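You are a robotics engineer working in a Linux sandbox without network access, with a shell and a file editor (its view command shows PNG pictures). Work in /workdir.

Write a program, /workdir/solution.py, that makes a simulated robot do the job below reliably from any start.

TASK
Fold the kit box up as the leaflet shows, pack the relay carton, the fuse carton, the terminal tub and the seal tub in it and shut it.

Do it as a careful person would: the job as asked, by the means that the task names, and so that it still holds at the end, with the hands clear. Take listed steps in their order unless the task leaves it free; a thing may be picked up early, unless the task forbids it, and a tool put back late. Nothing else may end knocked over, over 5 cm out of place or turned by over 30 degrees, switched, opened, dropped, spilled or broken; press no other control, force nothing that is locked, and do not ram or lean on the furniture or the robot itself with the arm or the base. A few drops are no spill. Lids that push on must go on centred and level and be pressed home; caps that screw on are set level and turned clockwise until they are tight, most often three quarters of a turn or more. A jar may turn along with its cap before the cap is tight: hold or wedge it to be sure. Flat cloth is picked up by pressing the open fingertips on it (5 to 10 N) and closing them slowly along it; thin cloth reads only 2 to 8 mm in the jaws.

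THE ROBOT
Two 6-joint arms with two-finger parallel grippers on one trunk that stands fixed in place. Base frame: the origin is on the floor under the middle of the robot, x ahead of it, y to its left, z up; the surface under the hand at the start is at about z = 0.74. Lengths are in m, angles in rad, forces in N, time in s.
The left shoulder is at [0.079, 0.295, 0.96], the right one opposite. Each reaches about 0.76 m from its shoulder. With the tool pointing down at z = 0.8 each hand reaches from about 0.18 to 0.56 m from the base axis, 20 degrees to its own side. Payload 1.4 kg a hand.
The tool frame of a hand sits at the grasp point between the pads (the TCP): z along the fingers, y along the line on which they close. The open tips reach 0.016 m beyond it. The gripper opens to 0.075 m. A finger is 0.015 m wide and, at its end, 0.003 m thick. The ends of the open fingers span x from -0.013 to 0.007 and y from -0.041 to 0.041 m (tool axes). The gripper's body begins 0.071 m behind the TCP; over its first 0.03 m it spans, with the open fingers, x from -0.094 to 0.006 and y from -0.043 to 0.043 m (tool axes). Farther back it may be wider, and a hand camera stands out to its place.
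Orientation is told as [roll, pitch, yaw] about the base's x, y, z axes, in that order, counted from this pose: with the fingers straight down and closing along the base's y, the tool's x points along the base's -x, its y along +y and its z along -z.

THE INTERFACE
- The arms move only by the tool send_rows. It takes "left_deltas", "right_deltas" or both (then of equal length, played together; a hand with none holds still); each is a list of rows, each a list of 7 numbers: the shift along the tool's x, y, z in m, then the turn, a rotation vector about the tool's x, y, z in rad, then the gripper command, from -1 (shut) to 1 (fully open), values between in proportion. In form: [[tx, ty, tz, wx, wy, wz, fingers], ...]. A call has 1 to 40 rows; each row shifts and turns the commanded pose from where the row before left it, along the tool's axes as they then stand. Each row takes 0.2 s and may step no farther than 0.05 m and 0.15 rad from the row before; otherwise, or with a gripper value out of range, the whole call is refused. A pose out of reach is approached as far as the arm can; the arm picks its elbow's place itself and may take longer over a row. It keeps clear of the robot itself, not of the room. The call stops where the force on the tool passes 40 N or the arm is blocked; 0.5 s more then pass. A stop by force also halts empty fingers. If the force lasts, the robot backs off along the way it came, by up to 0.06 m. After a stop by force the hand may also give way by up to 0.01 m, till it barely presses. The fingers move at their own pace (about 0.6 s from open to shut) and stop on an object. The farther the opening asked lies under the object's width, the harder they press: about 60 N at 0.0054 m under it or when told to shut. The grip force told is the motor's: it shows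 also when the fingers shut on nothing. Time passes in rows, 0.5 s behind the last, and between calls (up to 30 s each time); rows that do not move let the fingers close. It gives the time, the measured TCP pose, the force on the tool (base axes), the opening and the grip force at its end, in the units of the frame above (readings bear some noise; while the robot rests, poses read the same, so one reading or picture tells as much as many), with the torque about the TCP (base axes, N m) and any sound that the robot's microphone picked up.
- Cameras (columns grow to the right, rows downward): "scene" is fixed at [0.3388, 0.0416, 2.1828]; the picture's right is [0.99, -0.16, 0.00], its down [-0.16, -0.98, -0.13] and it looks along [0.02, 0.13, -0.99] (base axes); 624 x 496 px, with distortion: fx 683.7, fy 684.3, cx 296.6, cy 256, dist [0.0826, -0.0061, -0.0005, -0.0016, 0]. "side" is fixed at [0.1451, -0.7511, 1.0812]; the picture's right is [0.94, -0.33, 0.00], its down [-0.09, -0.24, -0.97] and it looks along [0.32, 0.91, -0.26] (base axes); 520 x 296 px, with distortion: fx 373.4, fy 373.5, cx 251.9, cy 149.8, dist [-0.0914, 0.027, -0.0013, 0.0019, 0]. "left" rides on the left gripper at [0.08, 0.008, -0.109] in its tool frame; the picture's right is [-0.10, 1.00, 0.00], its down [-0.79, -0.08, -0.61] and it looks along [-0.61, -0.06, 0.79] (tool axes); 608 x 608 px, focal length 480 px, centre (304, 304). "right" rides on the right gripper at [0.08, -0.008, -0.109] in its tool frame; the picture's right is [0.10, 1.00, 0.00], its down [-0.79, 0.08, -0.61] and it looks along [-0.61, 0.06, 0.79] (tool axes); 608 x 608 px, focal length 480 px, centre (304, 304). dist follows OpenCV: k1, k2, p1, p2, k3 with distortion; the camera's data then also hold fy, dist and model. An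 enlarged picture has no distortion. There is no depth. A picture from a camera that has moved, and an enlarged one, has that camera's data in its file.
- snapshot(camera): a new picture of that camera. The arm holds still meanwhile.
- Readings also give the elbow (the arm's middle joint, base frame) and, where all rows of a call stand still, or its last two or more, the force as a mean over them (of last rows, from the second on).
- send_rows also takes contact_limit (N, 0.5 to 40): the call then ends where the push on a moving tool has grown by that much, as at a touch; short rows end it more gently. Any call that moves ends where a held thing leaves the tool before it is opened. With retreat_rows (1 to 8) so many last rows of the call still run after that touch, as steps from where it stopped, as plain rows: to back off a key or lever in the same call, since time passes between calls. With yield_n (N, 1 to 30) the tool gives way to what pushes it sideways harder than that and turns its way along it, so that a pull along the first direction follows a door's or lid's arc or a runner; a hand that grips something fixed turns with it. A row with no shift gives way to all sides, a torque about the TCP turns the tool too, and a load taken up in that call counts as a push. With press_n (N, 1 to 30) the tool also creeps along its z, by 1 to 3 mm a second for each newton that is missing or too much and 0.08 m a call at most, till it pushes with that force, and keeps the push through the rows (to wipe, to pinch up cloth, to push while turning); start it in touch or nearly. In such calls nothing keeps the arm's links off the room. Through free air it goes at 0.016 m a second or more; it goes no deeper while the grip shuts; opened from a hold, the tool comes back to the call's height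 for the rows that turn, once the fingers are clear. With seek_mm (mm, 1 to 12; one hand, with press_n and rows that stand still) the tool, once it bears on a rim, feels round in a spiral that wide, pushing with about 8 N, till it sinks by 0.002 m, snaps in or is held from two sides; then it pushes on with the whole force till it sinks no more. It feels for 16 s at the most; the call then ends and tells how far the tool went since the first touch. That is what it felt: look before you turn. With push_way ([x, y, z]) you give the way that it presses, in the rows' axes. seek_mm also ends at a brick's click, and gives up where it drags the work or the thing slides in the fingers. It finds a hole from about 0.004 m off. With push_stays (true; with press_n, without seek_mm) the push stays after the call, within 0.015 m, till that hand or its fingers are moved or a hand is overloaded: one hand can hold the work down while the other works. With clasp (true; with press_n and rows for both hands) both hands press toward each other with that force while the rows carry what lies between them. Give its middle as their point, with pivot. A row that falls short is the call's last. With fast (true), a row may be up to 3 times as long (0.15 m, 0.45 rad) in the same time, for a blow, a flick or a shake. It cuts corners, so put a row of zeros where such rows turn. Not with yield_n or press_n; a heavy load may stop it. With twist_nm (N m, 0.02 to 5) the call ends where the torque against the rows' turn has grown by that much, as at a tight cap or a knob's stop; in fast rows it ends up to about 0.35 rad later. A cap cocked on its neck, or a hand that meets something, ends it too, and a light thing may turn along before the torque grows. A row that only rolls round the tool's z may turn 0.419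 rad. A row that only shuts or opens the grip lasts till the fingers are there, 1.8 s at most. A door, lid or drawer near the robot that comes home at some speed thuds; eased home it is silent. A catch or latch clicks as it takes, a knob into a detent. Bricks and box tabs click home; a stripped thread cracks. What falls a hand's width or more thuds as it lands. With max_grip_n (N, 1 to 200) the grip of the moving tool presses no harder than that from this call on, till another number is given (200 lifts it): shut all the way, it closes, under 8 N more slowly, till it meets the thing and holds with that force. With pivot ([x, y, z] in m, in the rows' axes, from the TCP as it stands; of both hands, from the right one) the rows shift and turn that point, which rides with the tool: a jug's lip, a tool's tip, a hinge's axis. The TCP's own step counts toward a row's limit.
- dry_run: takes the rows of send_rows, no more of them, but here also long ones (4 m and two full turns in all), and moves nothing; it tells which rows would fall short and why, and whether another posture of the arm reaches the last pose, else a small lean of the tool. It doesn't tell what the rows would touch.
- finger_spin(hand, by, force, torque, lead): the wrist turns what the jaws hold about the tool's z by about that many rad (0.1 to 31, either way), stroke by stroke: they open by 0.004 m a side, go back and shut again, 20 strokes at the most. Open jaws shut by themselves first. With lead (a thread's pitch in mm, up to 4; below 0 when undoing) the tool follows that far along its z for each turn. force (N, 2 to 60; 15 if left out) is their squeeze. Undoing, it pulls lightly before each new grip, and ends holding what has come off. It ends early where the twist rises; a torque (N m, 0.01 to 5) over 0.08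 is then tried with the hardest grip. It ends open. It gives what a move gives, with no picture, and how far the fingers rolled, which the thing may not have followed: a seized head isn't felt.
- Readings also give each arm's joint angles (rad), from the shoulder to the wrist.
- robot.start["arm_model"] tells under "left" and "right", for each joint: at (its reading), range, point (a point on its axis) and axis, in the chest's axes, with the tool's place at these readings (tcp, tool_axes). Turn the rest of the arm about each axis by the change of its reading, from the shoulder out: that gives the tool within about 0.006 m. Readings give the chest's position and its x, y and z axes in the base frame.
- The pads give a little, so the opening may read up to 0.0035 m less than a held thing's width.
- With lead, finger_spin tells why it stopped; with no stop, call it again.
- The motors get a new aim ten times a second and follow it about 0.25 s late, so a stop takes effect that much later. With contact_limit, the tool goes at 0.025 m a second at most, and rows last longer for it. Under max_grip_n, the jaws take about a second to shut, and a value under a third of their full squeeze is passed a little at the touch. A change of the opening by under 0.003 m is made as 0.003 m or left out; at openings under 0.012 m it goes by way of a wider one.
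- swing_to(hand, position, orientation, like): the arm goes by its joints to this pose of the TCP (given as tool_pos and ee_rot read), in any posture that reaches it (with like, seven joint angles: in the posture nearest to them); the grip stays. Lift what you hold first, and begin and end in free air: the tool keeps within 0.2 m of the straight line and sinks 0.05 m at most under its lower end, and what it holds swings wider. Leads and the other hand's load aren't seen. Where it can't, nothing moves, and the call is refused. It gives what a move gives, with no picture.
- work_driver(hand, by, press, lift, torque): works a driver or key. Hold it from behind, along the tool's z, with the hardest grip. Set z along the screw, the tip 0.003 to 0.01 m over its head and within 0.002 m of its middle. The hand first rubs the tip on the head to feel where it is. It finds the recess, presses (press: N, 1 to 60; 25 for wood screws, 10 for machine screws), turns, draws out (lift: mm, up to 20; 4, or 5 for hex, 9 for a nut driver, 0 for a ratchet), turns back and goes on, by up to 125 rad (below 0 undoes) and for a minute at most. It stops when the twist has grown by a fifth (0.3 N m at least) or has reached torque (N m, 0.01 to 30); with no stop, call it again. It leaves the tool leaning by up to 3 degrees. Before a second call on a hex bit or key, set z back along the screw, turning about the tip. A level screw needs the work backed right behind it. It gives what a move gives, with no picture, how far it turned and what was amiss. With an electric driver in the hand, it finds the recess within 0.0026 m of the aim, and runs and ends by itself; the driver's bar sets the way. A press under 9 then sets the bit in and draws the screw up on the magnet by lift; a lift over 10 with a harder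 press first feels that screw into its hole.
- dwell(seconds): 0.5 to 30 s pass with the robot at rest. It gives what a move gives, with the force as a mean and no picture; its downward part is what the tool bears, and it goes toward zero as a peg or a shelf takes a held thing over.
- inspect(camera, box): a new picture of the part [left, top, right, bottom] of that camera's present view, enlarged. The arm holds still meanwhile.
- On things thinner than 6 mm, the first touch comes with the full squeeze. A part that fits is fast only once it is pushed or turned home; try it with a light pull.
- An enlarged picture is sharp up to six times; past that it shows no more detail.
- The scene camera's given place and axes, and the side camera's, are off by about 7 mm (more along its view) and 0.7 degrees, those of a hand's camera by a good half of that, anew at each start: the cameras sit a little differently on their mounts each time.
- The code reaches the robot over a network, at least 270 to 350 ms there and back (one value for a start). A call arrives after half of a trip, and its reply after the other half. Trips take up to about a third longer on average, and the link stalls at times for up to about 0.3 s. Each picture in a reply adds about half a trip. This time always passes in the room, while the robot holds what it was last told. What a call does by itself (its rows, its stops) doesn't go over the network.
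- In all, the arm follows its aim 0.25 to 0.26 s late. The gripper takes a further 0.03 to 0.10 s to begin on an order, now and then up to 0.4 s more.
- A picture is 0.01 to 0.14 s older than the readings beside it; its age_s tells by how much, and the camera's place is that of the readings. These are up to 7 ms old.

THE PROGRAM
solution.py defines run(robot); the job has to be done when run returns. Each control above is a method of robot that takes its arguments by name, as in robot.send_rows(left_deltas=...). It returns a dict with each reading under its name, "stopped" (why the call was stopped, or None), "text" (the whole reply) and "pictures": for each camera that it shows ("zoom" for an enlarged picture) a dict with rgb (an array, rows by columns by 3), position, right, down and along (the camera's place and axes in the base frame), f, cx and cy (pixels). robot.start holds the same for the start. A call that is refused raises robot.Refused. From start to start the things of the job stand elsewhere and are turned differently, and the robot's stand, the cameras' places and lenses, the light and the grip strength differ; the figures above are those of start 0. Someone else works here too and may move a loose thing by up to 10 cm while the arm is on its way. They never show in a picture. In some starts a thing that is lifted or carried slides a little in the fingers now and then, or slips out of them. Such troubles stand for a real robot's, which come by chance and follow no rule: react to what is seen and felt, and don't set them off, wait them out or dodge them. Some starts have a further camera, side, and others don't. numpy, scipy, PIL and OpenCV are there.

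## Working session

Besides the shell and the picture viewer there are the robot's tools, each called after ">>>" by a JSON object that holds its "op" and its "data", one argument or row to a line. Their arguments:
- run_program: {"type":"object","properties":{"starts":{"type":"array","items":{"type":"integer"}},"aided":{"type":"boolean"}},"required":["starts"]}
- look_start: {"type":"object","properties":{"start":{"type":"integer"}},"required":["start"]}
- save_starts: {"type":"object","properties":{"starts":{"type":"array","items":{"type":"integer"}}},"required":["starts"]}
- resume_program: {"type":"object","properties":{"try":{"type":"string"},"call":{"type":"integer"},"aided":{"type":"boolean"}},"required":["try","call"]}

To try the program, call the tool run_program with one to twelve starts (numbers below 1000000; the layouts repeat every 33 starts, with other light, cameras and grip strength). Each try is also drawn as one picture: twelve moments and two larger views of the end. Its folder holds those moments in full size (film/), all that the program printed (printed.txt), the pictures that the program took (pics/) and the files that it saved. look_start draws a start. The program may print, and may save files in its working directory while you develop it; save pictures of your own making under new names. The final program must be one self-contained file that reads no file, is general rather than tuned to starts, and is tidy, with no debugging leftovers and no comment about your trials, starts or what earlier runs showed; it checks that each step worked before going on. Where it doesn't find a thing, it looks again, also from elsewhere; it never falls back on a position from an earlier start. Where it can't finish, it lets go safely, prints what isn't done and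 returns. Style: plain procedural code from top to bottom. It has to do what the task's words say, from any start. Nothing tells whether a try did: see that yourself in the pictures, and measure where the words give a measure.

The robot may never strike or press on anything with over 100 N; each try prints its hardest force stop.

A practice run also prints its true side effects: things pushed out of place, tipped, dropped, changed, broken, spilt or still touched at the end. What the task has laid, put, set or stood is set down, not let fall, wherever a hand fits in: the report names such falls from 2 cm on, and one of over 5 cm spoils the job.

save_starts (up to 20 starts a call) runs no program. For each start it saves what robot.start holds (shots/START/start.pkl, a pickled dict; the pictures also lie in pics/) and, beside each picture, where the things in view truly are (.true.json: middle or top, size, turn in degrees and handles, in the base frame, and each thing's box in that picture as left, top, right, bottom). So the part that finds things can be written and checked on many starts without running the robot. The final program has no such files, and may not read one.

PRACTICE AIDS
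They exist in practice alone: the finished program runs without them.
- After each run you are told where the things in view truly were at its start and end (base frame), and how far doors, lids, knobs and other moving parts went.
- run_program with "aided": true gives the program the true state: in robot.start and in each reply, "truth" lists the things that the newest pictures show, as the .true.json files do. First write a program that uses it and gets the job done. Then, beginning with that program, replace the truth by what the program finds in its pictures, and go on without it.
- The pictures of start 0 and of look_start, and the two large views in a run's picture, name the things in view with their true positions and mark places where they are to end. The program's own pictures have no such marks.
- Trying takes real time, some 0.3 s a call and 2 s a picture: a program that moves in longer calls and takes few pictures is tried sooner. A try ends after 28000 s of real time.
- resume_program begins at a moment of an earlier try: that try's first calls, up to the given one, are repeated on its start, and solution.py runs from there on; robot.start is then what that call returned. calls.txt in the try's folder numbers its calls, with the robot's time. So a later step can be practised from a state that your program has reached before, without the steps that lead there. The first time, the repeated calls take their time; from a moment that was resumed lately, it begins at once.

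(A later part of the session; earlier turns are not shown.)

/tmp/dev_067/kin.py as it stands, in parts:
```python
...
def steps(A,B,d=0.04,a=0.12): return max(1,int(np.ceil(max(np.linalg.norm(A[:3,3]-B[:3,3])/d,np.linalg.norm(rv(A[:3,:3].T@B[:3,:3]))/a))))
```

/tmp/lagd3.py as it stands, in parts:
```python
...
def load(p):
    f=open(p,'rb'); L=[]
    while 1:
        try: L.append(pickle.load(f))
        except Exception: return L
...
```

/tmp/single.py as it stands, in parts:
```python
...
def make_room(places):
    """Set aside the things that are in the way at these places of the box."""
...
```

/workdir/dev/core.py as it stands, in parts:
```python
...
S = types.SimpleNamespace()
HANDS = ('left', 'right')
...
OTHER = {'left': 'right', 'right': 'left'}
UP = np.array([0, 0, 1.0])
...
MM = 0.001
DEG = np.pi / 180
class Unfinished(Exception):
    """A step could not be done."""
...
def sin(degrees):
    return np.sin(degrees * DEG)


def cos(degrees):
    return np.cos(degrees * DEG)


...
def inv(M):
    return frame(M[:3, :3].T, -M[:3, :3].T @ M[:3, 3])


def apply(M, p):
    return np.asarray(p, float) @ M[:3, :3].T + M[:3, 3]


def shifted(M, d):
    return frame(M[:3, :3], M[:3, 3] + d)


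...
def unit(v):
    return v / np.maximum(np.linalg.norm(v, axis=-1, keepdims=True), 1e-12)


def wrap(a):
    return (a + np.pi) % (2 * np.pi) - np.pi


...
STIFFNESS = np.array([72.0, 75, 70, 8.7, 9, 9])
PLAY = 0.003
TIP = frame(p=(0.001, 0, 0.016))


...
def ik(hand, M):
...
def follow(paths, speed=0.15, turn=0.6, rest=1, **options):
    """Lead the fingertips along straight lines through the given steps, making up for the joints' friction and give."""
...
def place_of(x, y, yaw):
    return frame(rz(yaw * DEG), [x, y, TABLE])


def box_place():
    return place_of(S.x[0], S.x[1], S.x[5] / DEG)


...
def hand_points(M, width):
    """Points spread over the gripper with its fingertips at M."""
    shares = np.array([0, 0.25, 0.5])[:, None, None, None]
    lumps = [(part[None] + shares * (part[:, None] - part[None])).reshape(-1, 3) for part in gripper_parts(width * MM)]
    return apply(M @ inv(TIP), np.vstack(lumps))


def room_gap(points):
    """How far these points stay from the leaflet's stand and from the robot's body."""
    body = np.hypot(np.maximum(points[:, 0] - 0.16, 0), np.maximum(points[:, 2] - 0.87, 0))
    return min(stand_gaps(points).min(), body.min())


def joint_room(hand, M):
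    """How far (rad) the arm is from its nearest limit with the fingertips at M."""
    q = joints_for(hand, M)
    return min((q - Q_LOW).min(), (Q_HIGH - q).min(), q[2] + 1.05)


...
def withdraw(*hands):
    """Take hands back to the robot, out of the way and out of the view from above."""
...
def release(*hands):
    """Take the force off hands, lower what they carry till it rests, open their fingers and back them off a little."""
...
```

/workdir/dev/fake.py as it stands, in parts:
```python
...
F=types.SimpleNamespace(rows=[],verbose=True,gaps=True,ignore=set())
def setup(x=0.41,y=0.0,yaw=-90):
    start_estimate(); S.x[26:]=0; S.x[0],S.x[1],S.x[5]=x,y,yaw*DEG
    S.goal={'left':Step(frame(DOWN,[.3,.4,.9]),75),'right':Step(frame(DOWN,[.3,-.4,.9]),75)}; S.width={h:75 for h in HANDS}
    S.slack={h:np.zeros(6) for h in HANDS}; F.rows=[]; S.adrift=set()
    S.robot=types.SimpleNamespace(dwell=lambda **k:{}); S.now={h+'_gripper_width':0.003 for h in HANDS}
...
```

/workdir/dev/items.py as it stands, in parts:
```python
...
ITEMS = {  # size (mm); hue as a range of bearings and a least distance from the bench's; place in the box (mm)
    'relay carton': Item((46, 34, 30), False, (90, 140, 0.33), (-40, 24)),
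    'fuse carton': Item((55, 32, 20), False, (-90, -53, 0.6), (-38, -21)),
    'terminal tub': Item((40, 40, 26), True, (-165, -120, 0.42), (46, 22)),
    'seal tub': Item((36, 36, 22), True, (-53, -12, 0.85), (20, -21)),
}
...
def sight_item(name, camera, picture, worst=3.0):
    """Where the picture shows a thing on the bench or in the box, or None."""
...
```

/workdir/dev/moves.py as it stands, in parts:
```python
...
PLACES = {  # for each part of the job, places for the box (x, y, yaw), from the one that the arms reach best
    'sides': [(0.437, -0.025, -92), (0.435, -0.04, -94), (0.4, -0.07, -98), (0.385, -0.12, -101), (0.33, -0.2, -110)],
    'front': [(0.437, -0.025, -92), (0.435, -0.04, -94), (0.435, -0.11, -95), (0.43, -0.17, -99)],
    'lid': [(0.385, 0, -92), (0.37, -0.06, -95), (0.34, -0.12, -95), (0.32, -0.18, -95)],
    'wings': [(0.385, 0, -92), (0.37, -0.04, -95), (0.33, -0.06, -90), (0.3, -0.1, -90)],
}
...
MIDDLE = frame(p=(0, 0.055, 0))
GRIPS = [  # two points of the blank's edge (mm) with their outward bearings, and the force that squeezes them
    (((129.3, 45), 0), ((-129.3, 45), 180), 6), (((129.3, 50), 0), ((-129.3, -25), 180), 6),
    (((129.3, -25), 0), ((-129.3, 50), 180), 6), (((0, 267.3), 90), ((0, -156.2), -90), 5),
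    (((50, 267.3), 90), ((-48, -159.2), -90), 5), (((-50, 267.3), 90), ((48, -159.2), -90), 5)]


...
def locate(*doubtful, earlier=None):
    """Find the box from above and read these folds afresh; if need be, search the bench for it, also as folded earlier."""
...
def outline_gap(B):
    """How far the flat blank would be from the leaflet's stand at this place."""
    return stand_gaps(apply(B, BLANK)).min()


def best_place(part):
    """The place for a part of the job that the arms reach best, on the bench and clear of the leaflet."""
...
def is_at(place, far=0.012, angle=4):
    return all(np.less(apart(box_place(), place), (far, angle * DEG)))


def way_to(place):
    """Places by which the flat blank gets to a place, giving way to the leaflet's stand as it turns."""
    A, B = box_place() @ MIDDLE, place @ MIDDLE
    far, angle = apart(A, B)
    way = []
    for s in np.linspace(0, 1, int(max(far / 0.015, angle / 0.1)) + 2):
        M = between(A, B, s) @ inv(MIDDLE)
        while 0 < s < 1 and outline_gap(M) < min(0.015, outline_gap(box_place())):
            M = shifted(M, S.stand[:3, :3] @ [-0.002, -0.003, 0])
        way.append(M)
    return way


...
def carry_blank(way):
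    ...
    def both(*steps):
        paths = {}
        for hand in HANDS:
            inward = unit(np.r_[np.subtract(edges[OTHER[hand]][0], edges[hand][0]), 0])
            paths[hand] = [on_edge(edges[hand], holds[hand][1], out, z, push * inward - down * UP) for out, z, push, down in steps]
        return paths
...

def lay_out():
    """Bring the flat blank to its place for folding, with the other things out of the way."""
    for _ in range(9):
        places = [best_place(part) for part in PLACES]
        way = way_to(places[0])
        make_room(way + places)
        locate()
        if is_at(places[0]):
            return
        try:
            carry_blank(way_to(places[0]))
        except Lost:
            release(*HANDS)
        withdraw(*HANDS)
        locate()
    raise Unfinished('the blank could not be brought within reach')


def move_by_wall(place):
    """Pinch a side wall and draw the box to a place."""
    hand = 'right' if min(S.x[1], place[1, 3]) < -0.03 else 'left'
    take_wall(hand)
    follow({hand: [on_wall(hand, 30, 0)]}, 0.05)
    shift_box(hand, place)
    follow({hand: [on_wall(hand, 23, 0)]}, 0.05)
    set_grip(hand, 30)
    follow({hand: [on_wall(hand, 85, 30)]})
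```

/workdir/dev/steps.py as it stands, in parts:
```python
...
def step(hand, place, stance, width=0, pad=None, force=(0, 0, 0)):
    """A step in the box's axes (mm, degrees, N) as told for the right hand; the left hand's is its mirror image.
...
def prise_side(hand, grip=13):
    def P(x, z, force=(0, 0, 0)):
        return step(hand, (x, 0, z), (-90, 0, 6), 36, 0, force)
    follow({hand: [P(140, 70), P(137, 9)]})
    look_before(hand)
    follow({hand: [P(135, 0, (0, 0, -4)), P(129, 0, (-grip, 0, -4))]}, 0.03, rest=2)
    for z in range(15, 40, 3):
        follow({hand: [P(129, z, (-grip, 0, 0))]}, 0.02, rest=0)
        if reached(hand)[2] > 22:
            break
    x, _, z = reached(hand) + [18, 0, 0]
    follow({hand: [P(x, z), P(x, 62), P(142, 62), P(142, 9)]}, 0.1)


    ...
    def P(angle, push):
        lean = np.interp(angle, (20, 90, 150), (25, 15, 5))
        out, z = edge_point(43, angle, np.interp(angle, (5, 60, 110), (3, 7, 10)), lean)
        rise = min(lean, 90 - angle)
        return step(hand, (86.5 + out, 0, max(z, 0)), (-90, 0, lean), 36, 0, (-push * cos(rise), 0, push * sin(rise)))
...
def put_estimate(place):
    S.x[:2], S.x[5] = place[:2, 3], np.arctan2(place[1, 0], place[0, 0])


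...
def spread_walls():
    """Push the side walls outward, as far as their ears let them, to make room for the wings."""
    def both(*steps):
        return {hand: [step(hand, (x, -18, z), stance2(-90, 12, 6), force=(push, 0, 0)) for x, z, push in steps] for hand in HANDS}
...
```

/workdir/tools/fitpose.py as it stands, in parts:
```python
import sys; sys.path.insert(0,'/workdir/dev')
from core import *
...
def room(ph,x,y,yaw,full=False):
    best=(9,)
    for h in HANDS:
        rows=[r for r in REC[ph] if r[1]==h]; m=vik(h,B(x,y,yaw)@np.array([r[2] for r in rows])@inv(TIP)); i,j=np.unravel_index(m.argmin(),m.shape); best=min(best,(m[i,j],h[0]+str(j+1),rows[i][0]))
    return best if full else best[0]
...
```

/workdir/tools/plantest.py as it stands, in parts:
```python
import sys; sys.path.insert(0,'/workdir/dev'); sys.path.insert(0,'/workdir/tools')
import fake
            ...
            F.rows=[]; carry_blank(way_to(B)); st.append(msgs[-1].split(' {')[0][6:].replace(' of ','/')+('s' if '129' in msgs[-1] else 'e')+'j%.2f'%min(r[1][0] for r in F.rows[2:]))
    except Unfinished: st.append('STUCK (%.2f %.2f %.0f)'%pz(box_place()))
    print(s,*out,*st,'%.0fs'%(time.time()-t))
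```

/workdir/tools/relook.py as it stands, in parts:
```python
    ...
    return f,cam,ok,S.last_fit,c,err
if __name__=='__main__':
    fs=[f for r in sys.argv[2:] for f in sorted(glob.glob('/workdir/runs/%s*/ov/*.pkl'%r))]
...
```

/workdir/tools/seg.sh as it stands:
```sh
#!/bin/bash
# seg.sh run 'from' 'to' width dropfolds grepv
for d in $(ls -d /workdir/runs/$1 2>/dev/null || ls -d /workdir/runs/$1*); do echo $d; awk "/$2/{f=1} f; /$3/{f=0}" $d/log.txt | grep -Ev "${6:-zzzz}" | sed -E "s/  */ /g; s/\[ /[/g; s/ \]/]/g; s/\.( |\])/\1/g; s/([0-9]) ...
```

View /workdir/runs/070_start7/film.png

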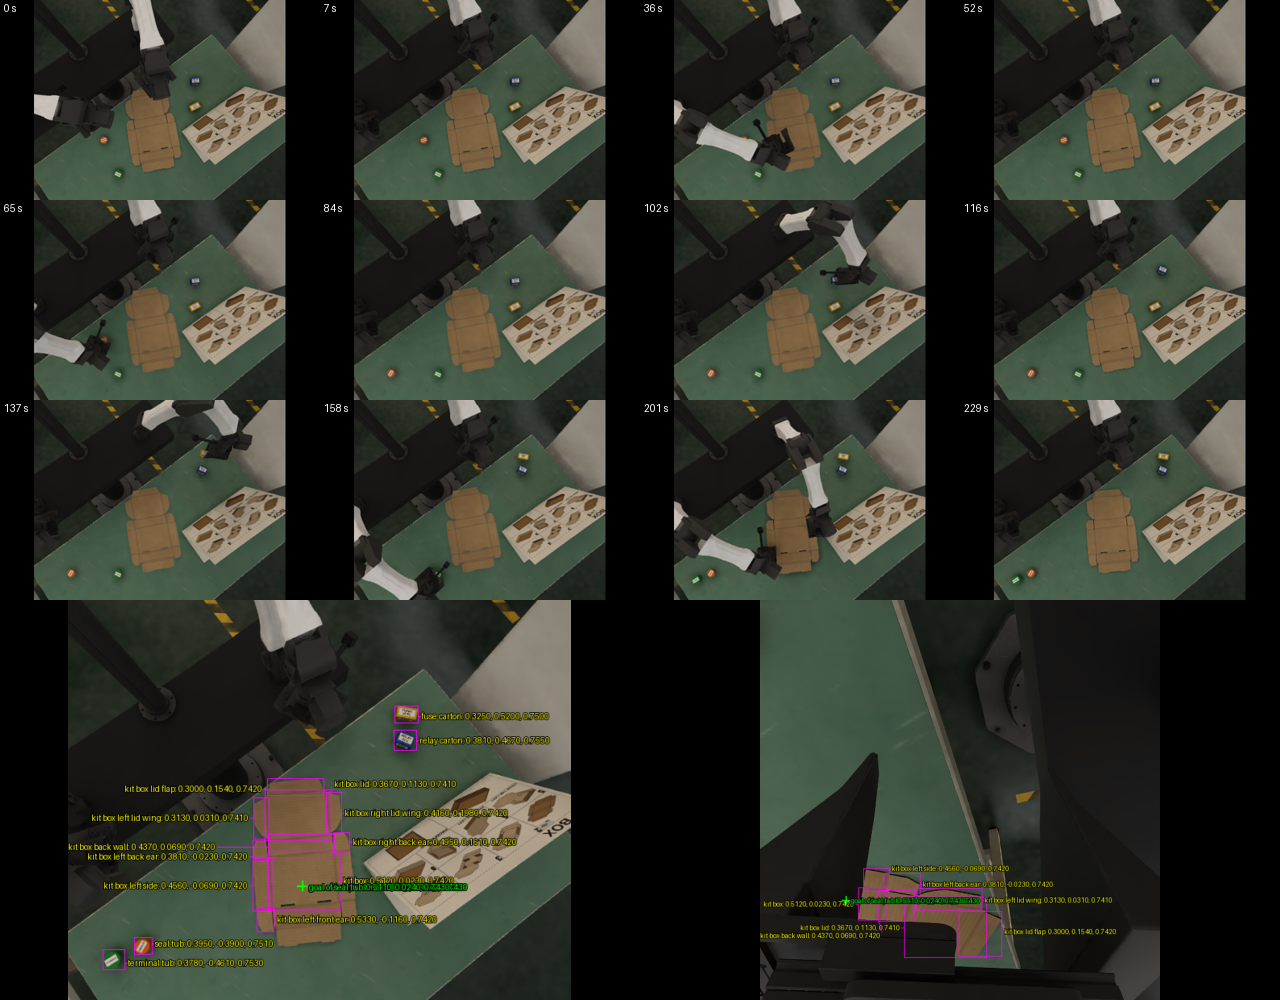

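```bash
cd /workdir; rm -rf /tmp/dev_070; cp -r dev /tmp/dev_070; python - <<'E'
import re
s=open('dev/moves.py').read()
a=s.index('def way_to(place):'); b=s.index('    def both(*steps):')
new='''def way_through(*corners):
    """Places of the flat blank as its middle goes through these corners (x, y, yaw), giving way to the leaflet's stand."""
    way, least = [box_place()], min(0.015, outline_gap(box_place()))
    for A, B in zip(corners, corners[1:]):
        count = int(max(np.linalg.norm(np.subtract(A, B)[:2]) / 0.015, abs(A[2] - B[2]) / 6)) + 1
        for corner in np.linspace(A, B, count + 1)[1:]:
            M = place_of(*corner) @ inv(MIDDLE)
            while outline_gap(M) < least:
                M = shifted(M, S.stand[:3, :3] @ [-0.002, -0.003, 0])
            way.append(M)
    return way


def on_edge(hold, out=0, z=0, force=(0, 0, 0)):
    """The outer finger's pad at a point of the blank's edge."""
    outward, aside = (np.array([cos(b), sin(b), 0]) for b in (hold.outward, hold.along))
    lean = 11 * outward + hold.tilt * aside
    stance = hold.along, np.arctan2(lean[1], lean[0]) / DEG, np.linalg.norm(lean)
    return step('right', np.r_[hold.point, z + 6 * sin(hold.tilt)] + out * outward, stance, 36, hold.outward, force)


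def longest_hold(hand, point, outward, way):
    """For how many places of a way a hand can keep its pad on this point of the edge, and how it holds it then."""
    along = min((outward - 90, outward + 90), key=lambda b: cos(b + yaw_of(way[0])))
    best = 0, None
    for hold in (Hold(point, outward, along, tilt) for tilt in (0, 14, 28)):
        held, count = inv(box_place()) @ on_edge(hold).pose, 0
        for B in way:
            if joint_room(hand, shifted(B @ held, 0.03 * UP)) < 0.15 or room_gap(hand_points(B @ held, 36)) < 0.02:
                break
            count += 1
        if count > best[0] and apply(way[0], np.r_[point, 0] * MM)[0] > S.edge + 0.02:
            best = count, hold
    return best


def best_grip(way):
    """The holds with which the two hands get farthest along a way: how many places, the holds and the squeeze."""
    best = 1, None, 0
    for one, other, squeeze in GRIPS:
        for edges in ((one, other), (other, one)):
            count, holds = len(way), {}
            for hand, edge in zip(HANDS, edges):
                if count > best[0]:
                    count, holds[hand] = longest_hold(hand, *edge, way[:count])
            if count > best[0]:
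                best = count, holds, squeeze
    return best


def carries_needed(way):
    count = best_grip(way)[0]
    return np.inf if count == 1 else 1 if count == len(way) else 1 + carries_needed(way[count - 1:])


def way_to(place):
    """The way to a place that takes the fewest carries: straight there, or with the blank turned about where there is room."""
    A, B = ((*(M @ MIDDLE)[:2, 3], yaw_of(M)) for M in (box_place(), place))
    turn = wrap((B[2] - A[2]) * DEG) / DEG
    options = []
    for yaw in A[2] + np.array([turn, turn - 360 * np.sign(turn)][:1 + (abs(turn) > 120)]):
        for corners in [[]] + [[(x, y, A[2]), (x, y, yaw)] for x, y in TURNING_SPOTS if x > S.edge + 0.08]:
            way = way_through(A, *corners, (*B[:2], yaw))
            options.append((carries_needed(way) + len(way) / 25, way))
            if options[0][0] < 3:
                return way
    cost, way = min(options, key=lambda option: option[0])
    if np.isinf(cost):
        raise Unfinished('the blank could not be brought within reach')
    return way


def carry_blank(way):
    """Squeeze the flat blank between a finger of each hand and carry it along a way as far as they can."""
    count, holds, squeeze = best_grip(way)
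    core.trace('carry %d of %d %s' % (count, len(way), list(map(tuple, holds.values()))))  #dev

'''
s=s[:a]+new+s[b:]
s=s.replace('''            inward = unit(np.r_[np.subtract(edges[OTHER[hand]][0], edges[hand][0]), 0])
            paths[hand] = [on_edge(edges[hand], holds[hand][1], out, z,''','''            inward = unit(np.r_[np.subtract(holds[OTHER[hand]].point, holds[hand].point), 0])
            paths[hand] = [on_edge(holds[hand], out, z,''')
s=s.replace('''    (((129.3, 45), 0), ((-129.3, 45), 180), 6), (((129.3, 50), 0), ((-129.3, -25), 180), 6),
    (((129.3, -25), 0), ((-129.3, 50), 180), 6), (((0, 267.3), 90), ((0, -156.2), -90), 5),
    (((50, 267.3), 90), ((-48, -159.2), -90), 5), (((-50, 267.3), 90), ((48, -159.2), -90), 5)]
''','''    (((129.3, 45), 0), ((-129.3, 45), 180), 7), (((129.3, 50), 0), ((-129.3, -25), 180), 7),
    (((129.3, -25), 0), ((-129.3, 50), 180), 7), (((0, 267.3), 90), ((0, -156.2), -90), 5),
    (((50, 267.3), 90), ((-48, -159.2), -90), 5), (((-50, 267.3), 90), ((48, -159.2), -90), 5)]
TURNING_SPOTS = [(0.41, -0.03), (0.41, -0.12), (0.45, -0.06)]
Hold = collections.namedtuple('Hold', 'point outward along tilt')
''')
a=s.index('def lay_out():'); b=s.index('def move_by_wall')
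s=s[:a]+'''def lay_out():
    """Bring the flat blank to its place for folding, with the other things out of the way."""
    for _ in range(12):
        places = [best_place(part) for part in PLACES]
        there = is_at(places[0])
        way = [box_place()] if there else way_to(places[0])
        make_room(way + places)
        locate()
        if not is_at(way[0]):
            continue
        if there:
            return
        try:
            carry_blank(way)
        except Lost:
            release(*HANDS)
        withdraw(*HANDS)
        locate()
    raise Unfinished('the blank could not be brought within reach')


'''+s[b:]
open('dev/moves.py','w').write(s)
s=open('dev/core.py').read()
s=s.replace('''def box_place():''','''def yaw_of(place):
    return np.arctan2(place[1, 0], place[0, 0]) / DEG


def box_place():''')
open('dev/core.py','w').write(s)
s=open('dev/steps.py').read()
s=s.replace("place[:2, 3], np.arctan2(place[1, 0], place[0, 0])","place[:2, 3], yaw_of(place) * DEG")
s=s.replace('''    for z in range(15, 40, 3):
        follow({hand: [P(129, z, (-grip, 0, 0))]}, 0.02, rest=0)
''','''    for z in range(6, 43, 3):
        follow({hand: [P(129, z, (-grip, 0, 0))]}, 0.02, rest=0)
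        grip *= min(1, MOST_LAG / abs(ik(hand, S.aim[hand]) - S.q[hand]).max())
''')
open('dev/steps.py','w').write(s)
s=open('dev/core.py').read()
s=s.replace("PLAY = 0.003\n","PLAY = 0.003\nMOST_LAG = 0.222  # a joint that trails its aim by much more counts as blocked\n")
open('dev/core.py','w').write(s)
E
cat > tools/plantest2.py <<'E'
import sys; sys.path.insert(0,'/workdir/dev'); sys.path.insert(0,'/workdir/tools')
import fake
from fake import *
import fitpose, moves, items, time
from moves import *
F.verbose=False; F.gaps=False
msgs=[]; core.trace=lambda t:msgs.append(t)
rng=np.random.default_rng(1)
def pz(B): return B[0,3],B[1,3],yaw_of(B)
for s,L in fitpose.LAY.items():
  if len(sys.argv)>2 and str(s) not in sys.argv[2:]: continue
  for rep in range(int(sys.argv[1])):
    b=L['things']['kit box']; e=rng.normal(0,.008,2)*(rep>0); setup(*(b['centre'][:2]+e),b['yaw']); S.stand,S.edge=shifted(L['stand'],np.r_[e+rng.normal(0,.01,2)*(rep>0),0]),L['edge']+e[0]
    B=best_place('sides'); st=[]; t=time.time()
    try:
        for k in range(10):
            if is_at(B): break
            F.rows=[]; carry_blank(way_to(B)); st.append(msgs[-1].split(' [')[0][6:].replace(' of ','/')+('s' if '129' in msgs[-1] else 'e')+'j%.2f'%min(r[1][0] for r in F.rows[2:]))
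            S.x[:2]+=rng.normal(0,.004,2)*(rep>0)
    except Unfinished: st.append('STUCK (%.2f %.2f %.0f)'%pz(box_place()))
    print(s,*st,'%.0fs'%(time.time()-t))
E
timeout 550 python tools/plantest2.py 4 7 6 9 13 18 26 20 | cut -c1-200
```

```text
6 10/18ej0.24 9/9sj0.45 0s
6 10/18ej0.18 9/9sj0.45 0s
6 10/18ej0.28 9/9sj0.45 0s
6 11/18ej-0.08 8/8sj0.45 0s
7 13/39sj0.30 13/28ej0.39 12/12sj0.16 3s
7 13/39sj0.30 13/28ej0.39 12/12sj0.17 3s
7 16/36sj0.04 10/21ej0.54 12/12sj0.30 2s
7 15/40sj0.16 10/27ej0.48 12/12sj0.13 3s
9 10/17ej0.26 8/8sj0.66 0s
9 11/17ej0.39 7/7sj0.74 0s
9 11/17ej0.38 7/7sj0.21 0s
9 10/17ej0.27 8/8sj0.65 0s
13 11/22ej0.15 12/12sj0.15 0s
13 11/22ej0.18 12/12sj0.15 0s
13 13/23ej0.23 11/11sj0.23 0s
13 11/22ej0.18 12/12sj0.14 0s
18 7/29sj0.07 14/23ej0.07 10/10sj0.45 2s
18 7/29sj0.12 14/23ej0.05 10/10sj0.45 2s
18 7/29sj0.21 14/23ej0.11 10/10sj0.45 2s
18 6/29sj0.22 13/24ej0.14 12/12sj0.33 2s
20 13/13sj0.47 0s
20 14/14sj0.49 0s
20 13/13sj0.53 0s
20 12/12sj0.48 0s
26 9/29sj0.12 11/21ej0.30 4/11ej0.26 8/8sj0.41 2s
26 9/28sj0.12 11/20ej0.20 4/10ej0.09 7/7sj0.57 2s
26 9/29sj0.21 11/21ej0.38 4/11ej0.32 8/8sj0.38 2s
26 10/29sj0.01 12/20ej0.25 9/9sj0.16 1s
```

```bash
cd /workdir; tools/seg.sh 070_start4 'BEGIN shutting' 'STAGE close' 190 'rside|lside|rfe|lfe|rbe|lbe|top|inner|front' 'TEXT|travel|lift_hand|spread' | sed -E 's/\((.[0-9]+ .[0-9]+) 74[0-9]/(\1/' | head -40; for s in 3 5 9 11 13 15 16; do tools/seg.sh 070_start$s 'BEGIN shutting' 'STAGE close' 200 'rside|lside|rfe|lfe|rbe|lbe|top|inner|front' | grep -E "wait|look left" | tail -n 3 | cut -c1-190; done
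```

```text
/workdir/runs/070_start4
[460] BEGIN shutting the lid | rwing=91 lwing=98 (378 2 741 y-92 t0) t1099 real 1650
[466] look left True fit 0.92 n419 r5 c0 [-0 -0 0] box [382 -0] -92 (378 2 741 y-92 t0) back=42/? lid=21/? rwing=94/91 lwing=99/? flap=59/?
[467] look right True fit 0.93 n345 r5 c0 [0 -0 -0] box [382 -0] -92 (378 2 741 y-92 t0) back=42/? lid=21/? rwing=94/91 lwing=99/? flap=60/?
[470] swing_lid L[-46 -63 58] e[-1 0 -1] F[-1 0 2] w35 R[62 150 85] e[2 -1 -2] F[2 -4 0] w0 | lid=20 rwing=91 flap=69 (378 2 741 y-92 t0)
[471] look left True fit 0.94 n375 r5 c0 [-0 0 -0] box [382 -0] -92 (378 2 741 y-92 t0) back=43/? lid=21/20 rwing=94/91 lwing=99/? flap=59/69
[472] swing_lid L[-47 -63 30] e[-2 -0 -1] F[0 0 1] w35 | lid=20 rwing=91 flap=69 (378 2 741 y-92 t0)
[474] swing_lid R[61 48 111] e[1 0 -5] F[1 6 -1] w0 | lid=29 rwing=91 flap=69 (377 2 741 y-92 t0)
[476] swing_lid L[-46 -115 59] e[-1 -0 -0] F[2 3 -1] w30 | back=84 lid=29 rwing=91 flap=69 (376 2 741 y-92 t0)
[477] swing_lid R[63 2 81] e[3 -2 -6] F[0 4 0] w0 | lid=62 rwing=91 flap=69 (375 1 741 y-93 t0)
[478] look left True fit 0.94 n159 r11 c0 [0 2 1] box [380 -2] -93 (375 1 741 y-93 t0) back=90/? lid=62/62 rwing=94/91 lwing=99/? flap=59/69
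[479] tuck_flap R[64 -0 79] e[4 -5 -8] F[-1 5 0] w0 | lid=65 rwing=91 flap=69 (375 1 741 y-93 t0)
[481] settle R[58 8 90] e[-1 3 2] F[2 0 -1] w0 | lid=54 rwing=91 flap=69 (375 1 741 y-93 t0)
[482] tuck_flap L[-18 -36 101] e[1 -1 -0] F[0 0 2] w46 | lid=55 rwing=91 lwing=98 flap=69 (375 1 741 y-93 t0)
[483] tuck_flap L[-19 -42 85] e[0 -1 -1] F[2 3 1] w44 | lid=64 rwing=91 lwing=98 flap=70 (375 1 741 y-93 t0)
[484] tuck_flap R[-6 88 9] e[1 0 -1] F[2 -4 1] w0 | back=90 lid=64 lwing=98 flap=70 (375 1 741 y-93 t0)
[485] tuck_flap R[-5 73 5] e[2 -1 -4] F[-1 5 -2] w0 | back=91 lid=64 lwing=98 flap=70 (375 1 741 y-93 t0)
[486] tuck_flap L[-20 -32 64] e[-0 9 8] F[-1 -1 2] w30 R[-5 71 4] e[2 -3 -5] F[-1 6 -2] w0 | back=87 lid=77 lwing=98 flap=123 (375 1 741 y-94 t0)
[487] tuck_flap L[-20 -47 47] e[-0 -0 1] F[-2 -3 9] w30 R[-6 72 5] e[1 -2 -4] F[0 3 -1] w0 | back=90 lid=90 lwing=98 flap=90 (375 1 741 y-94 t0)
[488] wait | back=90 lid=90 lwing=98 flap=90 (375 1 741 y-94 t0) t1174 real 1767
[489] tuck_flap L[-19 -38 86] e[0 -1 -1] F[1 0 -2] w30 R[60 89 53] e[0 -2 -6] F[-1 2 -2] w0 | back=87 lid=90 rwing=91 lwing=98 flap=88 (375 1 741 y-94 t0)
[492] tuck_flap L[-132 -18 85] e[-2 1 0] F[2 3 1] w75 | lid=90 rwing=91 lwing=98 (375 1 741 y-94 t0)
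[493] look left True fit 0.84 n292 r8 c0 [2 0 1] box [380 -1] -93 (375 1 741 y-94 t0) back=86/? lid=91/90 rwing=94/91 lwing=99/98 flap=86/?
[498] look scene True fit 0.75 n282 r16 c0 box [379 -1] -93 (375 1 741 y-94 t0) back=86/? lid=91/90 rwing=94/91 lwing=99/98 flap=86/?
[500] STAGE close_box | rwing=91 lwing=98 flap=88 (375 1 741 y-94 t0)
[550] look left True fit 0.93 n134 r12 c0 [1 3 1] box [373 7] -91 (371 4 741 y-92 t0) back=90/? lid=61/60 rwing=101/99 lwing=98/? flap=70/68
[560] wait | back=87 lid=92 lwing=98 flap=87 (371 4 741 y-92 t0) t1298 real 1937
[565] look left True fit 0.85 n321 r7 c0 [1 1 0] box [371 8] -92 (371 4 741 y-92 t0) back=89/? lid=90/92 rwing=101/99 lwing=98/98 flap=86/?
[497] look left True fit 0.99 n117 r11 c0 [2 1 0] box [377 -2] -93 (377 -3 741 y-93 t0) back=90/? lid=63/61 rwing=98/97 lwing=98/? flap=70/69
[507] wait | back=87 lid=92 lwing=98 flap=87 (377 -3 741 y-93 t0) t1173 real 1818
[512] look left True fit 0.88 n295 r8 c0 [-1 1 0] box [376 -3] -93 (377 -3 741 y-93 t0) back=88/? lid=92/92 rwing=98/97 lwing=98/98 flap=86/?
[500] look left True fit 0.91 n114 r10 c0 [1 2 1] box [380 -5] -93 (381 -1 741 y-94 t0) back=90/? lid=60/59 rwing=97/96 lwing=99/? flap=82/69
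[510] wait | back=87 lid=92 lwing=97 flap=87 (381 -1 741 y-94 t0) t1179 real 1786
[515] look left True fit 0.85 n284 r8 c0 [0 0 -0] box [379 -4] -93 (381 -1 741 y-94 t0) back=89/? lid=91/92 rwing=97/96 lwing=99/97 flap=86/?
[503] look left True fit 0.95 n119 r13 c0 [2 2 0] box [382 -2] -93 (381 0 741 y-94 t0) back=90/? lid=62/60 rwing=101/98 lwing=97/? flap=57/69
[512] wait | back=88 lid=92 lwing=96 flap=88 (380 0 741 y-94 t0) t1157 real 1768
[517] look left True fit 0.86 n323 r8 c0 [-0 1 0] box [381 -2] -93 (380 0 741 y-94 t0) back=88/? lid=92/92 rwing=101/98 lwing=97/96 flap=86/?
[577] look left True fit 0.99 n154 r10 c0 [4 2 1] box [374 7] -93 (376 -4 741 y-93 t0) back=90/? lid=59/59 rwing=99/96 lwing=99/? flap=80/69
[587] wait | back=87 lid=92 lwing=98 flap=87 (375 -4 741 y-93 t0) t1361 real 1987
[592] look left True fit 0.83 n289 r8 c0 [-0 1 0] box [374 7] -93 (375 -4 741 y-93 t0) back=88/? lid=91/92 rwing=99/96 lwing=99/98 flap=86/?
[479] look left True fit 0.95 n90 r20 c0 [1 2 0] box [352 -46] -93 (351 -44 741 y-94 t0) back=90/? lid=61/60 rwing=98/98 lwing=92/? flap=60/69
[488] wait | back=87 lid=93 lwing=97 flap=86 (349 -44 741 y-94 t0) t1090 real 1697
[493] look left True fit 0.82 n224 r8 c0 [-0 3 0] box [351 -46] -93 (349 -44 741 y-94 t0) back=88/? lid=92/93 rwing=98/98 lwing=92/97 flap=86/?
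[518] look left True fit 0.94 n205 r10 c0 [-0 1 1] box [384 0] -93 (396 11 741 y-93 t0) back=91/? lid=61/61 rwing=100/97 lwing=96/? flap=82/68
[527] wait | back=88 lid=92 lwing=95 flap=88 (396 11 741 y-93 t0) t1204 real 1839
[532] look left True fit 0.74 n213 r8 c0 [0 0 -0] box [384 1] -93 (396 11 741 y-93 t0) back=89/? lid=91/92 rwing=100/97 lwing=96/95 flap=86/88
```

```bash
cd /workdir; tools/seg.sh 070_start3 'STAGE fold_lid' 'BEGIN shutting' 150 'rside|lside|rfe|lfe|rbe|lbe|top|inner|front|rwing|lwing|flap|back|lid' 'TEXT|travel|look scene|settle|wait' | cut -c1-130 | awk '!/ITEM/ || /None/ || NR<8' | head -50; cat runs/070_start3/printed.txt | tail -n 20 | cut -c1-300
```

```text
/workdir/runs/070_start3
[391] STAGE fold_lid | (376 3 741 y-91 t0)
[391] CHECKPOINT fold_lid call 391 clock 943 real 1500
[395] ITEM relay carton [405 344 756] y10 (46, 34, 30) m0 true ([0.402, 0.341, 0.755], 8.0, 0)
[396] ITEM fuse carton [403 258 751] y-6 (55, 32, 20) m0 true ([0.401, 0.254, 0.75], 174.0, 0)
[397] ITEM terminal tub [388 -386 754] y4 (40, 40, 26) m0 true ([0.389, -0.393, 0.753], 12.0, 0)
[398] ITEM seal tub [406 -314 752] y5 (36, 36, 22) m0 true ([0.407, -0.32, 0.751], 68.0, 0)
[398] Grasp(hand='left', turn=180, tilt=0, roll=0) | (376 3 741 y-91 t0) t952 real 1513
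[401] pick L[-341 17 3] e[-0 -2 -0] F[1 -1 1] w58 | (376 3 741 y-91 t0)
[405] pick L[-341 18 22] e[-0 -1 -1] F[1 -1 -2] w34 | (376 3 741 y-91 t0)
[407] look left True fit 0.90 n455 r5 c0 [0 -0 -0] box [376 7] -91 (376 3 741 y-91 t0) 
[408] put L[-39 21 5] e[0 -2 -1] F[-1 0 1] w34 | (376 3 741 y-91 t0)
[410] put L[-38 21 70] e[1 -2 -3] F[0 0 -1] w42 | (376 3 741 y-91 t0)
[419] Grasp(hand='left', turn=0, tilt=0, roll=0) | (376 3 741 y-91 t0) t992 real 1560
[422] pick L[-255 18 4] e[-0 -2 0] F[1 0 1] w56 | (376 3 741 y-91 t0)
[427] pick L[-254 18 22] e[-0 -2 -1] F[0 -1 -3] w32 | (376 3 741 y-91 t0)
[429] look left True fit 0.91 n459 r5 c0 [0 -0 0] box [376 7] -91 (376 3 741 y-91 t0) 
[430] put L[-37 -23 6] e[0 -2 -0] F[-1 0 1] w32 | (376 3 741 y-91 t0)
[432] put L[-36 -23 72] e[1 -2 -1] F[1 0 -1] w41 | (376 3 741 y-91 t0)
[468] Grasp(hand='right', turn=60, tilt=0, roll=0) | (376 3 741 y-91 t0) t1089 real 1659
[471] pick R[395 18 3] e[-0 -1 -0] F[0 1 1] w64 | (376 3 741 y-91 t0)
[474] pick R[395 19 23] e[-0 -0 -0] F[-1 2 -2] w38 | (376 3 741 y-91 t0)
[476] look right True fit 0.88 n432 r5 c0 [0 0 -0] box [376 7] -91 (376 3 741 y-91 t0) 
[477] put R[45 19 5] e[-0 -2 -1] F[-1 1 1] w38 | (376 3 741 y-91 t0)
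[479] put R[44 19 70] e[-1 -2 -3] F[1 -1 -3] w47 | (376 3 741 y-91 t0)
[515] Grasp(hand='right', turn=90, tilt=0, roll=0) | (376 3 741 y-91 t0) t1188 real 1765
[518] pick R[322 34 4] e[-0 -1 0] F[0 1 2] w60 | (376 3 741 y-91 t0)
[521] pick R[321 34 24] e[-1 -1 0] F[0 -1 -2] w35 | (376 3 741 y-91 t0)
[523] look right True fit 0.94 n269 r5 c0 [1 2 -0] box [376 7] -91 (376 3 741 y-91 t0) 
[524] put R[18 -24 7] e[-1 -3 0] F[-1 1 3] w35 | (376 3 741 y-91 t0)
[526] put R[20 -22 71] e[0 -1 -2] F[1 0 -2] w44 | (376 3 741 y-91 t0)
[532] STAGE pack_all | (376 3 741 y-91 t0)
[532] CHECKPOINT pack_all call 532 clock 1222 real 1813
[532] BEGIN shutting the lid | (376 3 741 y-91 t0) t1223 real 1813
done  | rside=89 lside=89 rfe=90 lfe=90 front=89 top=80 inner=99 rwing=99 lwing=98 flap=87 (371 4 741 y-92 t0)
```

```bash
cd /workdir; awk '/^\[432\]/{f=1} /^\[468\] Grasp/{f=0} f' runs/070_start3/log.txt | grep -v TEXT | sed -E 's/ +/ /g; s/\|.*//' | cut -c1-120; sed -n 433,468p runs/070_start3/calls.txt | awk '{print $4}' | tr '\n' ' '; ls runs/070_start3/pics | awk -F_ '$1>=432 && $1<=468' | grep png | tr '\n' ' '
```

```text
[432] put L[-36.6 -23.3 72.7] e[ 1.4 -2.3 -1.3] F[ 1 0 -1] w41 
[433] travel L[-298.8 -183.3 181.7] e[0.1 0.3 1.7] F[ 1 -1 2] w75 
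[434] look scene True fit 0.91 n382 r16 c0 box [377. 7.2] -91.3 (376 3 741 y-91 t0) rside=89/89 lside=90/92 rfe=90/90 lf
[436] travel L[-60.5 -10. 169.3] e[-0.1 0.2 -0.7] F[-3 -5 -1] w75 
[438] travel L[-299. -183.1 181.6] e[-0.3 0.5 1.6] F[2 2 1] w75 
[442] travel L[-326.5 -128.6 169.5] e[-0.7 -1.2 -0.5] F[ 1 -2 0] w75 
[444] travel L[-298.3 -182.8 182.2] e[0.4 0.8 2.2] F[-1 3 1] w75 
[445] travel R[ 345.5 -112.6 168.2] e[-0. -0. -1.8] F[-1 -3 -1] w75 
[447] travel R[ 320.5 -171.2 181.3] e[-0.6 -1.3 1.3] F[-1 1 -1] w75 
[448] travel L[-419.8 -4.5 170.4] e[-1.6 -1. 0.4] F[ 1 -4 -1] w75 
[450] travel L[-298.1 -184.3 181.7] e[ 0.7 -0.8 1.7] F[-1 1 0] w75 
[451] travel R[432.9 13.4 168.6] e[ 0.4 -1.9 -1.4] F[-2 -4 -1] w75 
[453] travel R[ 319.7 -169.9 180.8] e[-1.3 0. 0.8] F[0 1 1] w75 
[454] travel L[-182.4 19.7 169.9] e[ 2.9 -1.1 -0.1] F[-1 -4 -1] w75 
[456] travel L[-295.7 -183.2 180.2] e[3.1 0.4 0.2] F[2 2 1] w75 
[457] travel R[197.9 28.1 169.1] e[-0.8 -1.1 -0.9] F[ 2 -5 -1] w75 
[459] travel R[ 319.6 -170.1 181.1] e[-1.4 -0.1 1.1] F[-1 0 1] w75 
[460] travel L[-131.4 -135.3 169.8] e[ 3.8 -4.4 -0.2] F[-1 1 0] w75 
[462] travel L[-300.4 -184.9 181.8] e[-1.6 -1.3 1.8] F[1 1 1] w75 
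[463] travel R[ 154.9 -125.1 167.2] e[-0.5 -0.5 -2.8] F[ 1 -1 0] w75 
[465] travel R[ 321. -169.8 181.8] e[-0. 0.1 1.8] F[-1 1 2] w75 
[465] ITEM relay carton [399. 45.1 756. ] y85 (46, 34, 30) m2.4 true ([0.398, 0.041, 0.758], -89.0, 0)
[466] ITEM fuse carton [352. 44.7 751. ] y89 (55, 32, 20) m0.9 true ([0.352, 0.041, 0.753], 89.0, 0)
[467] ITEM terminal tub [ 388.9 -386.2 754. ] y4 (40, 40, 26) m0.3 true ([0.389, -0.393, 0.753], 12.0, 0)
[468] ITEM seal tub [ 407.1 -314.3 752. ] y0 (36, 36, 22) m0.4 true ([0.407, -0.32, 0.751], 68.0, 0)
send_rows inspect inspect send_rows snapshot send_rows inspect inspect inspect send_rows snapshot send_rows send_rows snapshot send_rows send_rows snapshot send_rows send_rows snapshot send_rows send_rows snapshot send_rows send_rows snapshot send_rows send_rows snapshot send_rows send_rows snapshot send_rows inspect inspect inspect 442_zoom.png 445_zoom.png 446_zoom.png 447_zoom.png 448_zoom.png 449_zoom.png 451_left.png 458_left.png 463_zoom.png 464_zoom.png 467_left.png 
```

```bash
cd /workdir; ls runs/070_start3/pics | grep png | tr '\n' ' '; cat tools/mont.py; ls runs/070_start3/ov | tr '\n' ' ' | tail -c 300
```

```text
000_left.png 000_right.png 000_scene.png 000_side.png 004_scene.png 005_scene.png 006_zoom.png 008_left.png 010_left.png 012_left.png 013_left.png 016_left.png 018_left.png 022_right.png 023_right.png 026_right.png 027_right.png 030_right.png 032_right.png 035_zoom.png 036_scene.png 037_zoom.png 038_zoom.png 039_zoom.png 040_zoom.png 041_scene.png 044_right.png 058_zoom.png 059_zoom.png 060_zoom.png 062_zoom.png 063_scene.png 065_left.png 081_zoom.png 082_zoom.png 083_zoom.png 084_zoom.png 085_scene.png 087_right.png 100_zoom.png 101_zoom.png 102_zoom.png 103_zoom.png 104_scene.png 106_left.png 118_zoom.png 119_zoom.png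 120_zoom.png 121_zoom.png 123_zoom.png 125_left.png 128_right.png 141_zoom.png 142_zoom.png 143_zoom.png 144_zoom.png 145_zoom.png 146_zoom.png 148_left.png 150_left.png 153_left.png 156_right.png 158_right.png 161_right.png 169_left.png 172_right.png 191_zoom.png 193_right.png 197_left.png 215_zoom.png 217_right.png 221_left.png 227_left.png 236_right.png 241_zoom.png 244_left.png 247_right.png 253_right.png 262_left.png 267_zoom.png 269_right.png 285_left.png 290_zoom.png 292_right.png 295_left.png 344_zoom.png 346_left.png 367_zoom.png 369_left.png 372_right.png 394_zoom.png 422_zoom.png 442_zoom.png 445_zoom.png 446_zoom.png 447_zoom.png 448_zoom.png 449_zoom.png 451_left.png 458_left.png 463_zoom.png 464_zoom.png 467_left.png 469_zoom.png 470_zoom.png 471_zoom.png 473_left.png 481_left.png 486_zoom.png 487_zoom.png 489_left.png 491_zoom.png 492_zoom.png 493_zoom.png 496_left.png 499_right.png 502_left.png 505_right.png 508_left.png 511_right.png 514_left.png 517_right.png 519_zoom.png 520_zoom.png 521_zoom.png 524_right.png 530_right.png 535_zoom.png 536_zoom.png 538_left.png 540_zoom.png 541_zoom.png 542_zoom.png 544_left.png 547_right.png 550_left.png 554_right.png 557_left.png 560_right.png 563_left.png 566_right.png 568_zoom.png 569_zoom.png 570_zoom.png 572_right.png 578_right.png 584_zoom.png 585_zoom.png 586_zoom.png 587_zoom.png 588_zoom.png 594_left.png 595_right.png 599_left.png 606_left.png 622_left.png 627_zoom.png import sys,cv2,glob,numpy as np
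# mont.py out cols size files...
out,cols,sz=sys.argv[1],int(sys.argv[2]),int(sys.argv[3]); fs=sys.argv[4:]
ims=[]
for f in fs:
    im=cv2.imread(f); k=sz/max(im.shape[:2]); im=cv2.resize(im,None,fx=k,fy=k,interpolation=cv2.INTER_AREA if k<1 else cv2.INTER_CUBIC)
    cv2.putText(im,f.split('/')[-1][:-4],(4,14),0,0.5,(255,255,255),1); ims.append(im)
H=max(i.shape[0] for i in ims);W=max(i.shape[1] for i in ims)
ims=[cv2.copyMakeBorder(i,0,H-i.shape[0],0,W-i.shape[1],0) for i in ims]
while len(ims)%cols: ims.append(ims[0]*0)
cv2.imwrite(out,np.vstack([np.hstack(ims[k:k+cols]) for k in range(0,len(ims),cols)]))
jpg 325.pkl 346.jpg 346.pkl 372.jpg 372.pkl 391.jpg 391.pkl 394.jpg 394.pkl 407.jpg 407.pkl 412.jpg 412.pkl 429.jpg 429.pkl 434.jpg 434.pkl 476.jpg 476.pkl 481.jpg 481.pkl 523.jpg 523.pkl 528.jpg 528.pkl 538.jpg 538.pkl 539.jpg 539.pkl 543.jpg 543.pkl 550.jpg 550.pkl 565.jpg 565.pkl 570.jpg 570.pkl 
```

```bash
cd /workdir/runs/070_start3/pics; python /workdir/tools/mont.py /workdir/view/a.jpg 3 420 487_zoom.png 489_left.png 517_right.png 584_zoom.png 585_zoom.png 578_right.png
```

```text
(no output)
```

View /workdir/view/a.jpg

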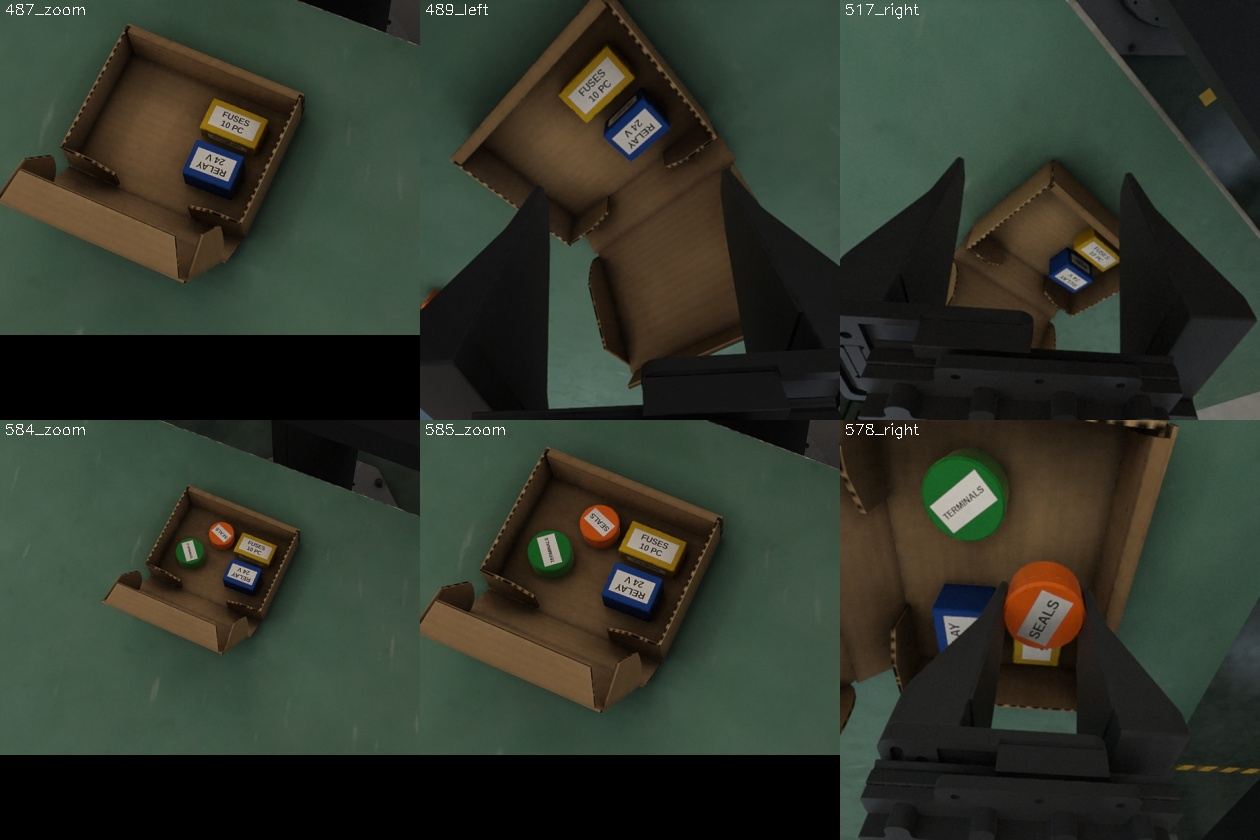

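```bash
cd /workdir; cat > tools/itemchk.py <<'E'
# itemchk.py run ovcall pics...
import sys,pickle,json; sys.path.insert(0,'/workdir/dev')
import core,items
from items import *
from PIL import Image
def pic(p):
    d=json.load(open(p[:-4]+'.json')); d['rgb']=np.array(Image.open(p).convert('RGB')); return d
def state(run,n):
    t=pickle.load(open('/workdir/runs/%s/ov/%s.pkl'%(run,n),'rb')); vars(S).update(t[4]); return t
if __name__=='__main__':
    state(*sys.argv[1:3]); _f=items.fit_item; _s=items.sample
    def f(*a): r=_f(*a); print('   fit %.1f'%r.misfit,r.size,end=' '); return r
    def s(im,a): r=_s(im,a); print('ring %.2f'%r.mean(),end=' '); return r
    items.fit_item=f; items.sample=s
    for p in sys.argv[3:]:
        P=pic('/workdir/runs/%s/pics/%s.png'%(sys.argv[1],p)); cam=p.split('_')[1].replace('zoom','scene')
        for n in ITEMS: print(p,n,end=''); print('->',sight_item(n,cam,P) is not None)
E
python tools/itemchk.py 070_start3 434 487_zoom 491_zoom 492_zoom 585_zoom
```

```text
487_zoom relay carton   fit 3.3 (46, 34, 30) -> False
487_zoom fuse carton   fit 0.8 (55, 32, 20) ring 0.68 -> True
487_zoom terminal tub-> False
487_zoom seal tub   fit 4.5 (36, 36, 22) -> False
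491_zoom relay carton   fit 3.0 (46, 34, 30) -> False
491_zoom fuse carton   fit 0.9 (55, 32, 20) ring 0.67    fit 4.8 (55, 32, 20)    fit 5.0 (55, 32, 20) -> True
491_zoom terminal tub-> False
491_zoom seal tub   fit 10.6 (36, 36, 22) -> False
492_zoom relay carton   fit 3.1 (46, 34, 30) -> False
492_zoom fuse carton   fit 0.7 (55, 32, 20) ring 0.66 -> True
492_zoom terminal tub   fit 0.5 (40, 40, 26) ring 1.00 -> True
492_zoom seal tub   fit 0.7 (36, 36, 22) ring 1.00    fit 10.8 (36, 36, 22) -> True
585_zoom relay carton   fit 2.8 (46, 34, 30) ring 0.60 -> True
585_zoom fuse carton   fit 0.8 (55, 32, 20) ring 0.58 -> True
585_zoom terminal tub   fit 2.8 (40, 40, 26) ring 0.72 -> True
585_zoom seal tub   fit 1.2 (36, 36, 22) ring 0.71    fit 4.6 (36, 36, 22) -> True
```

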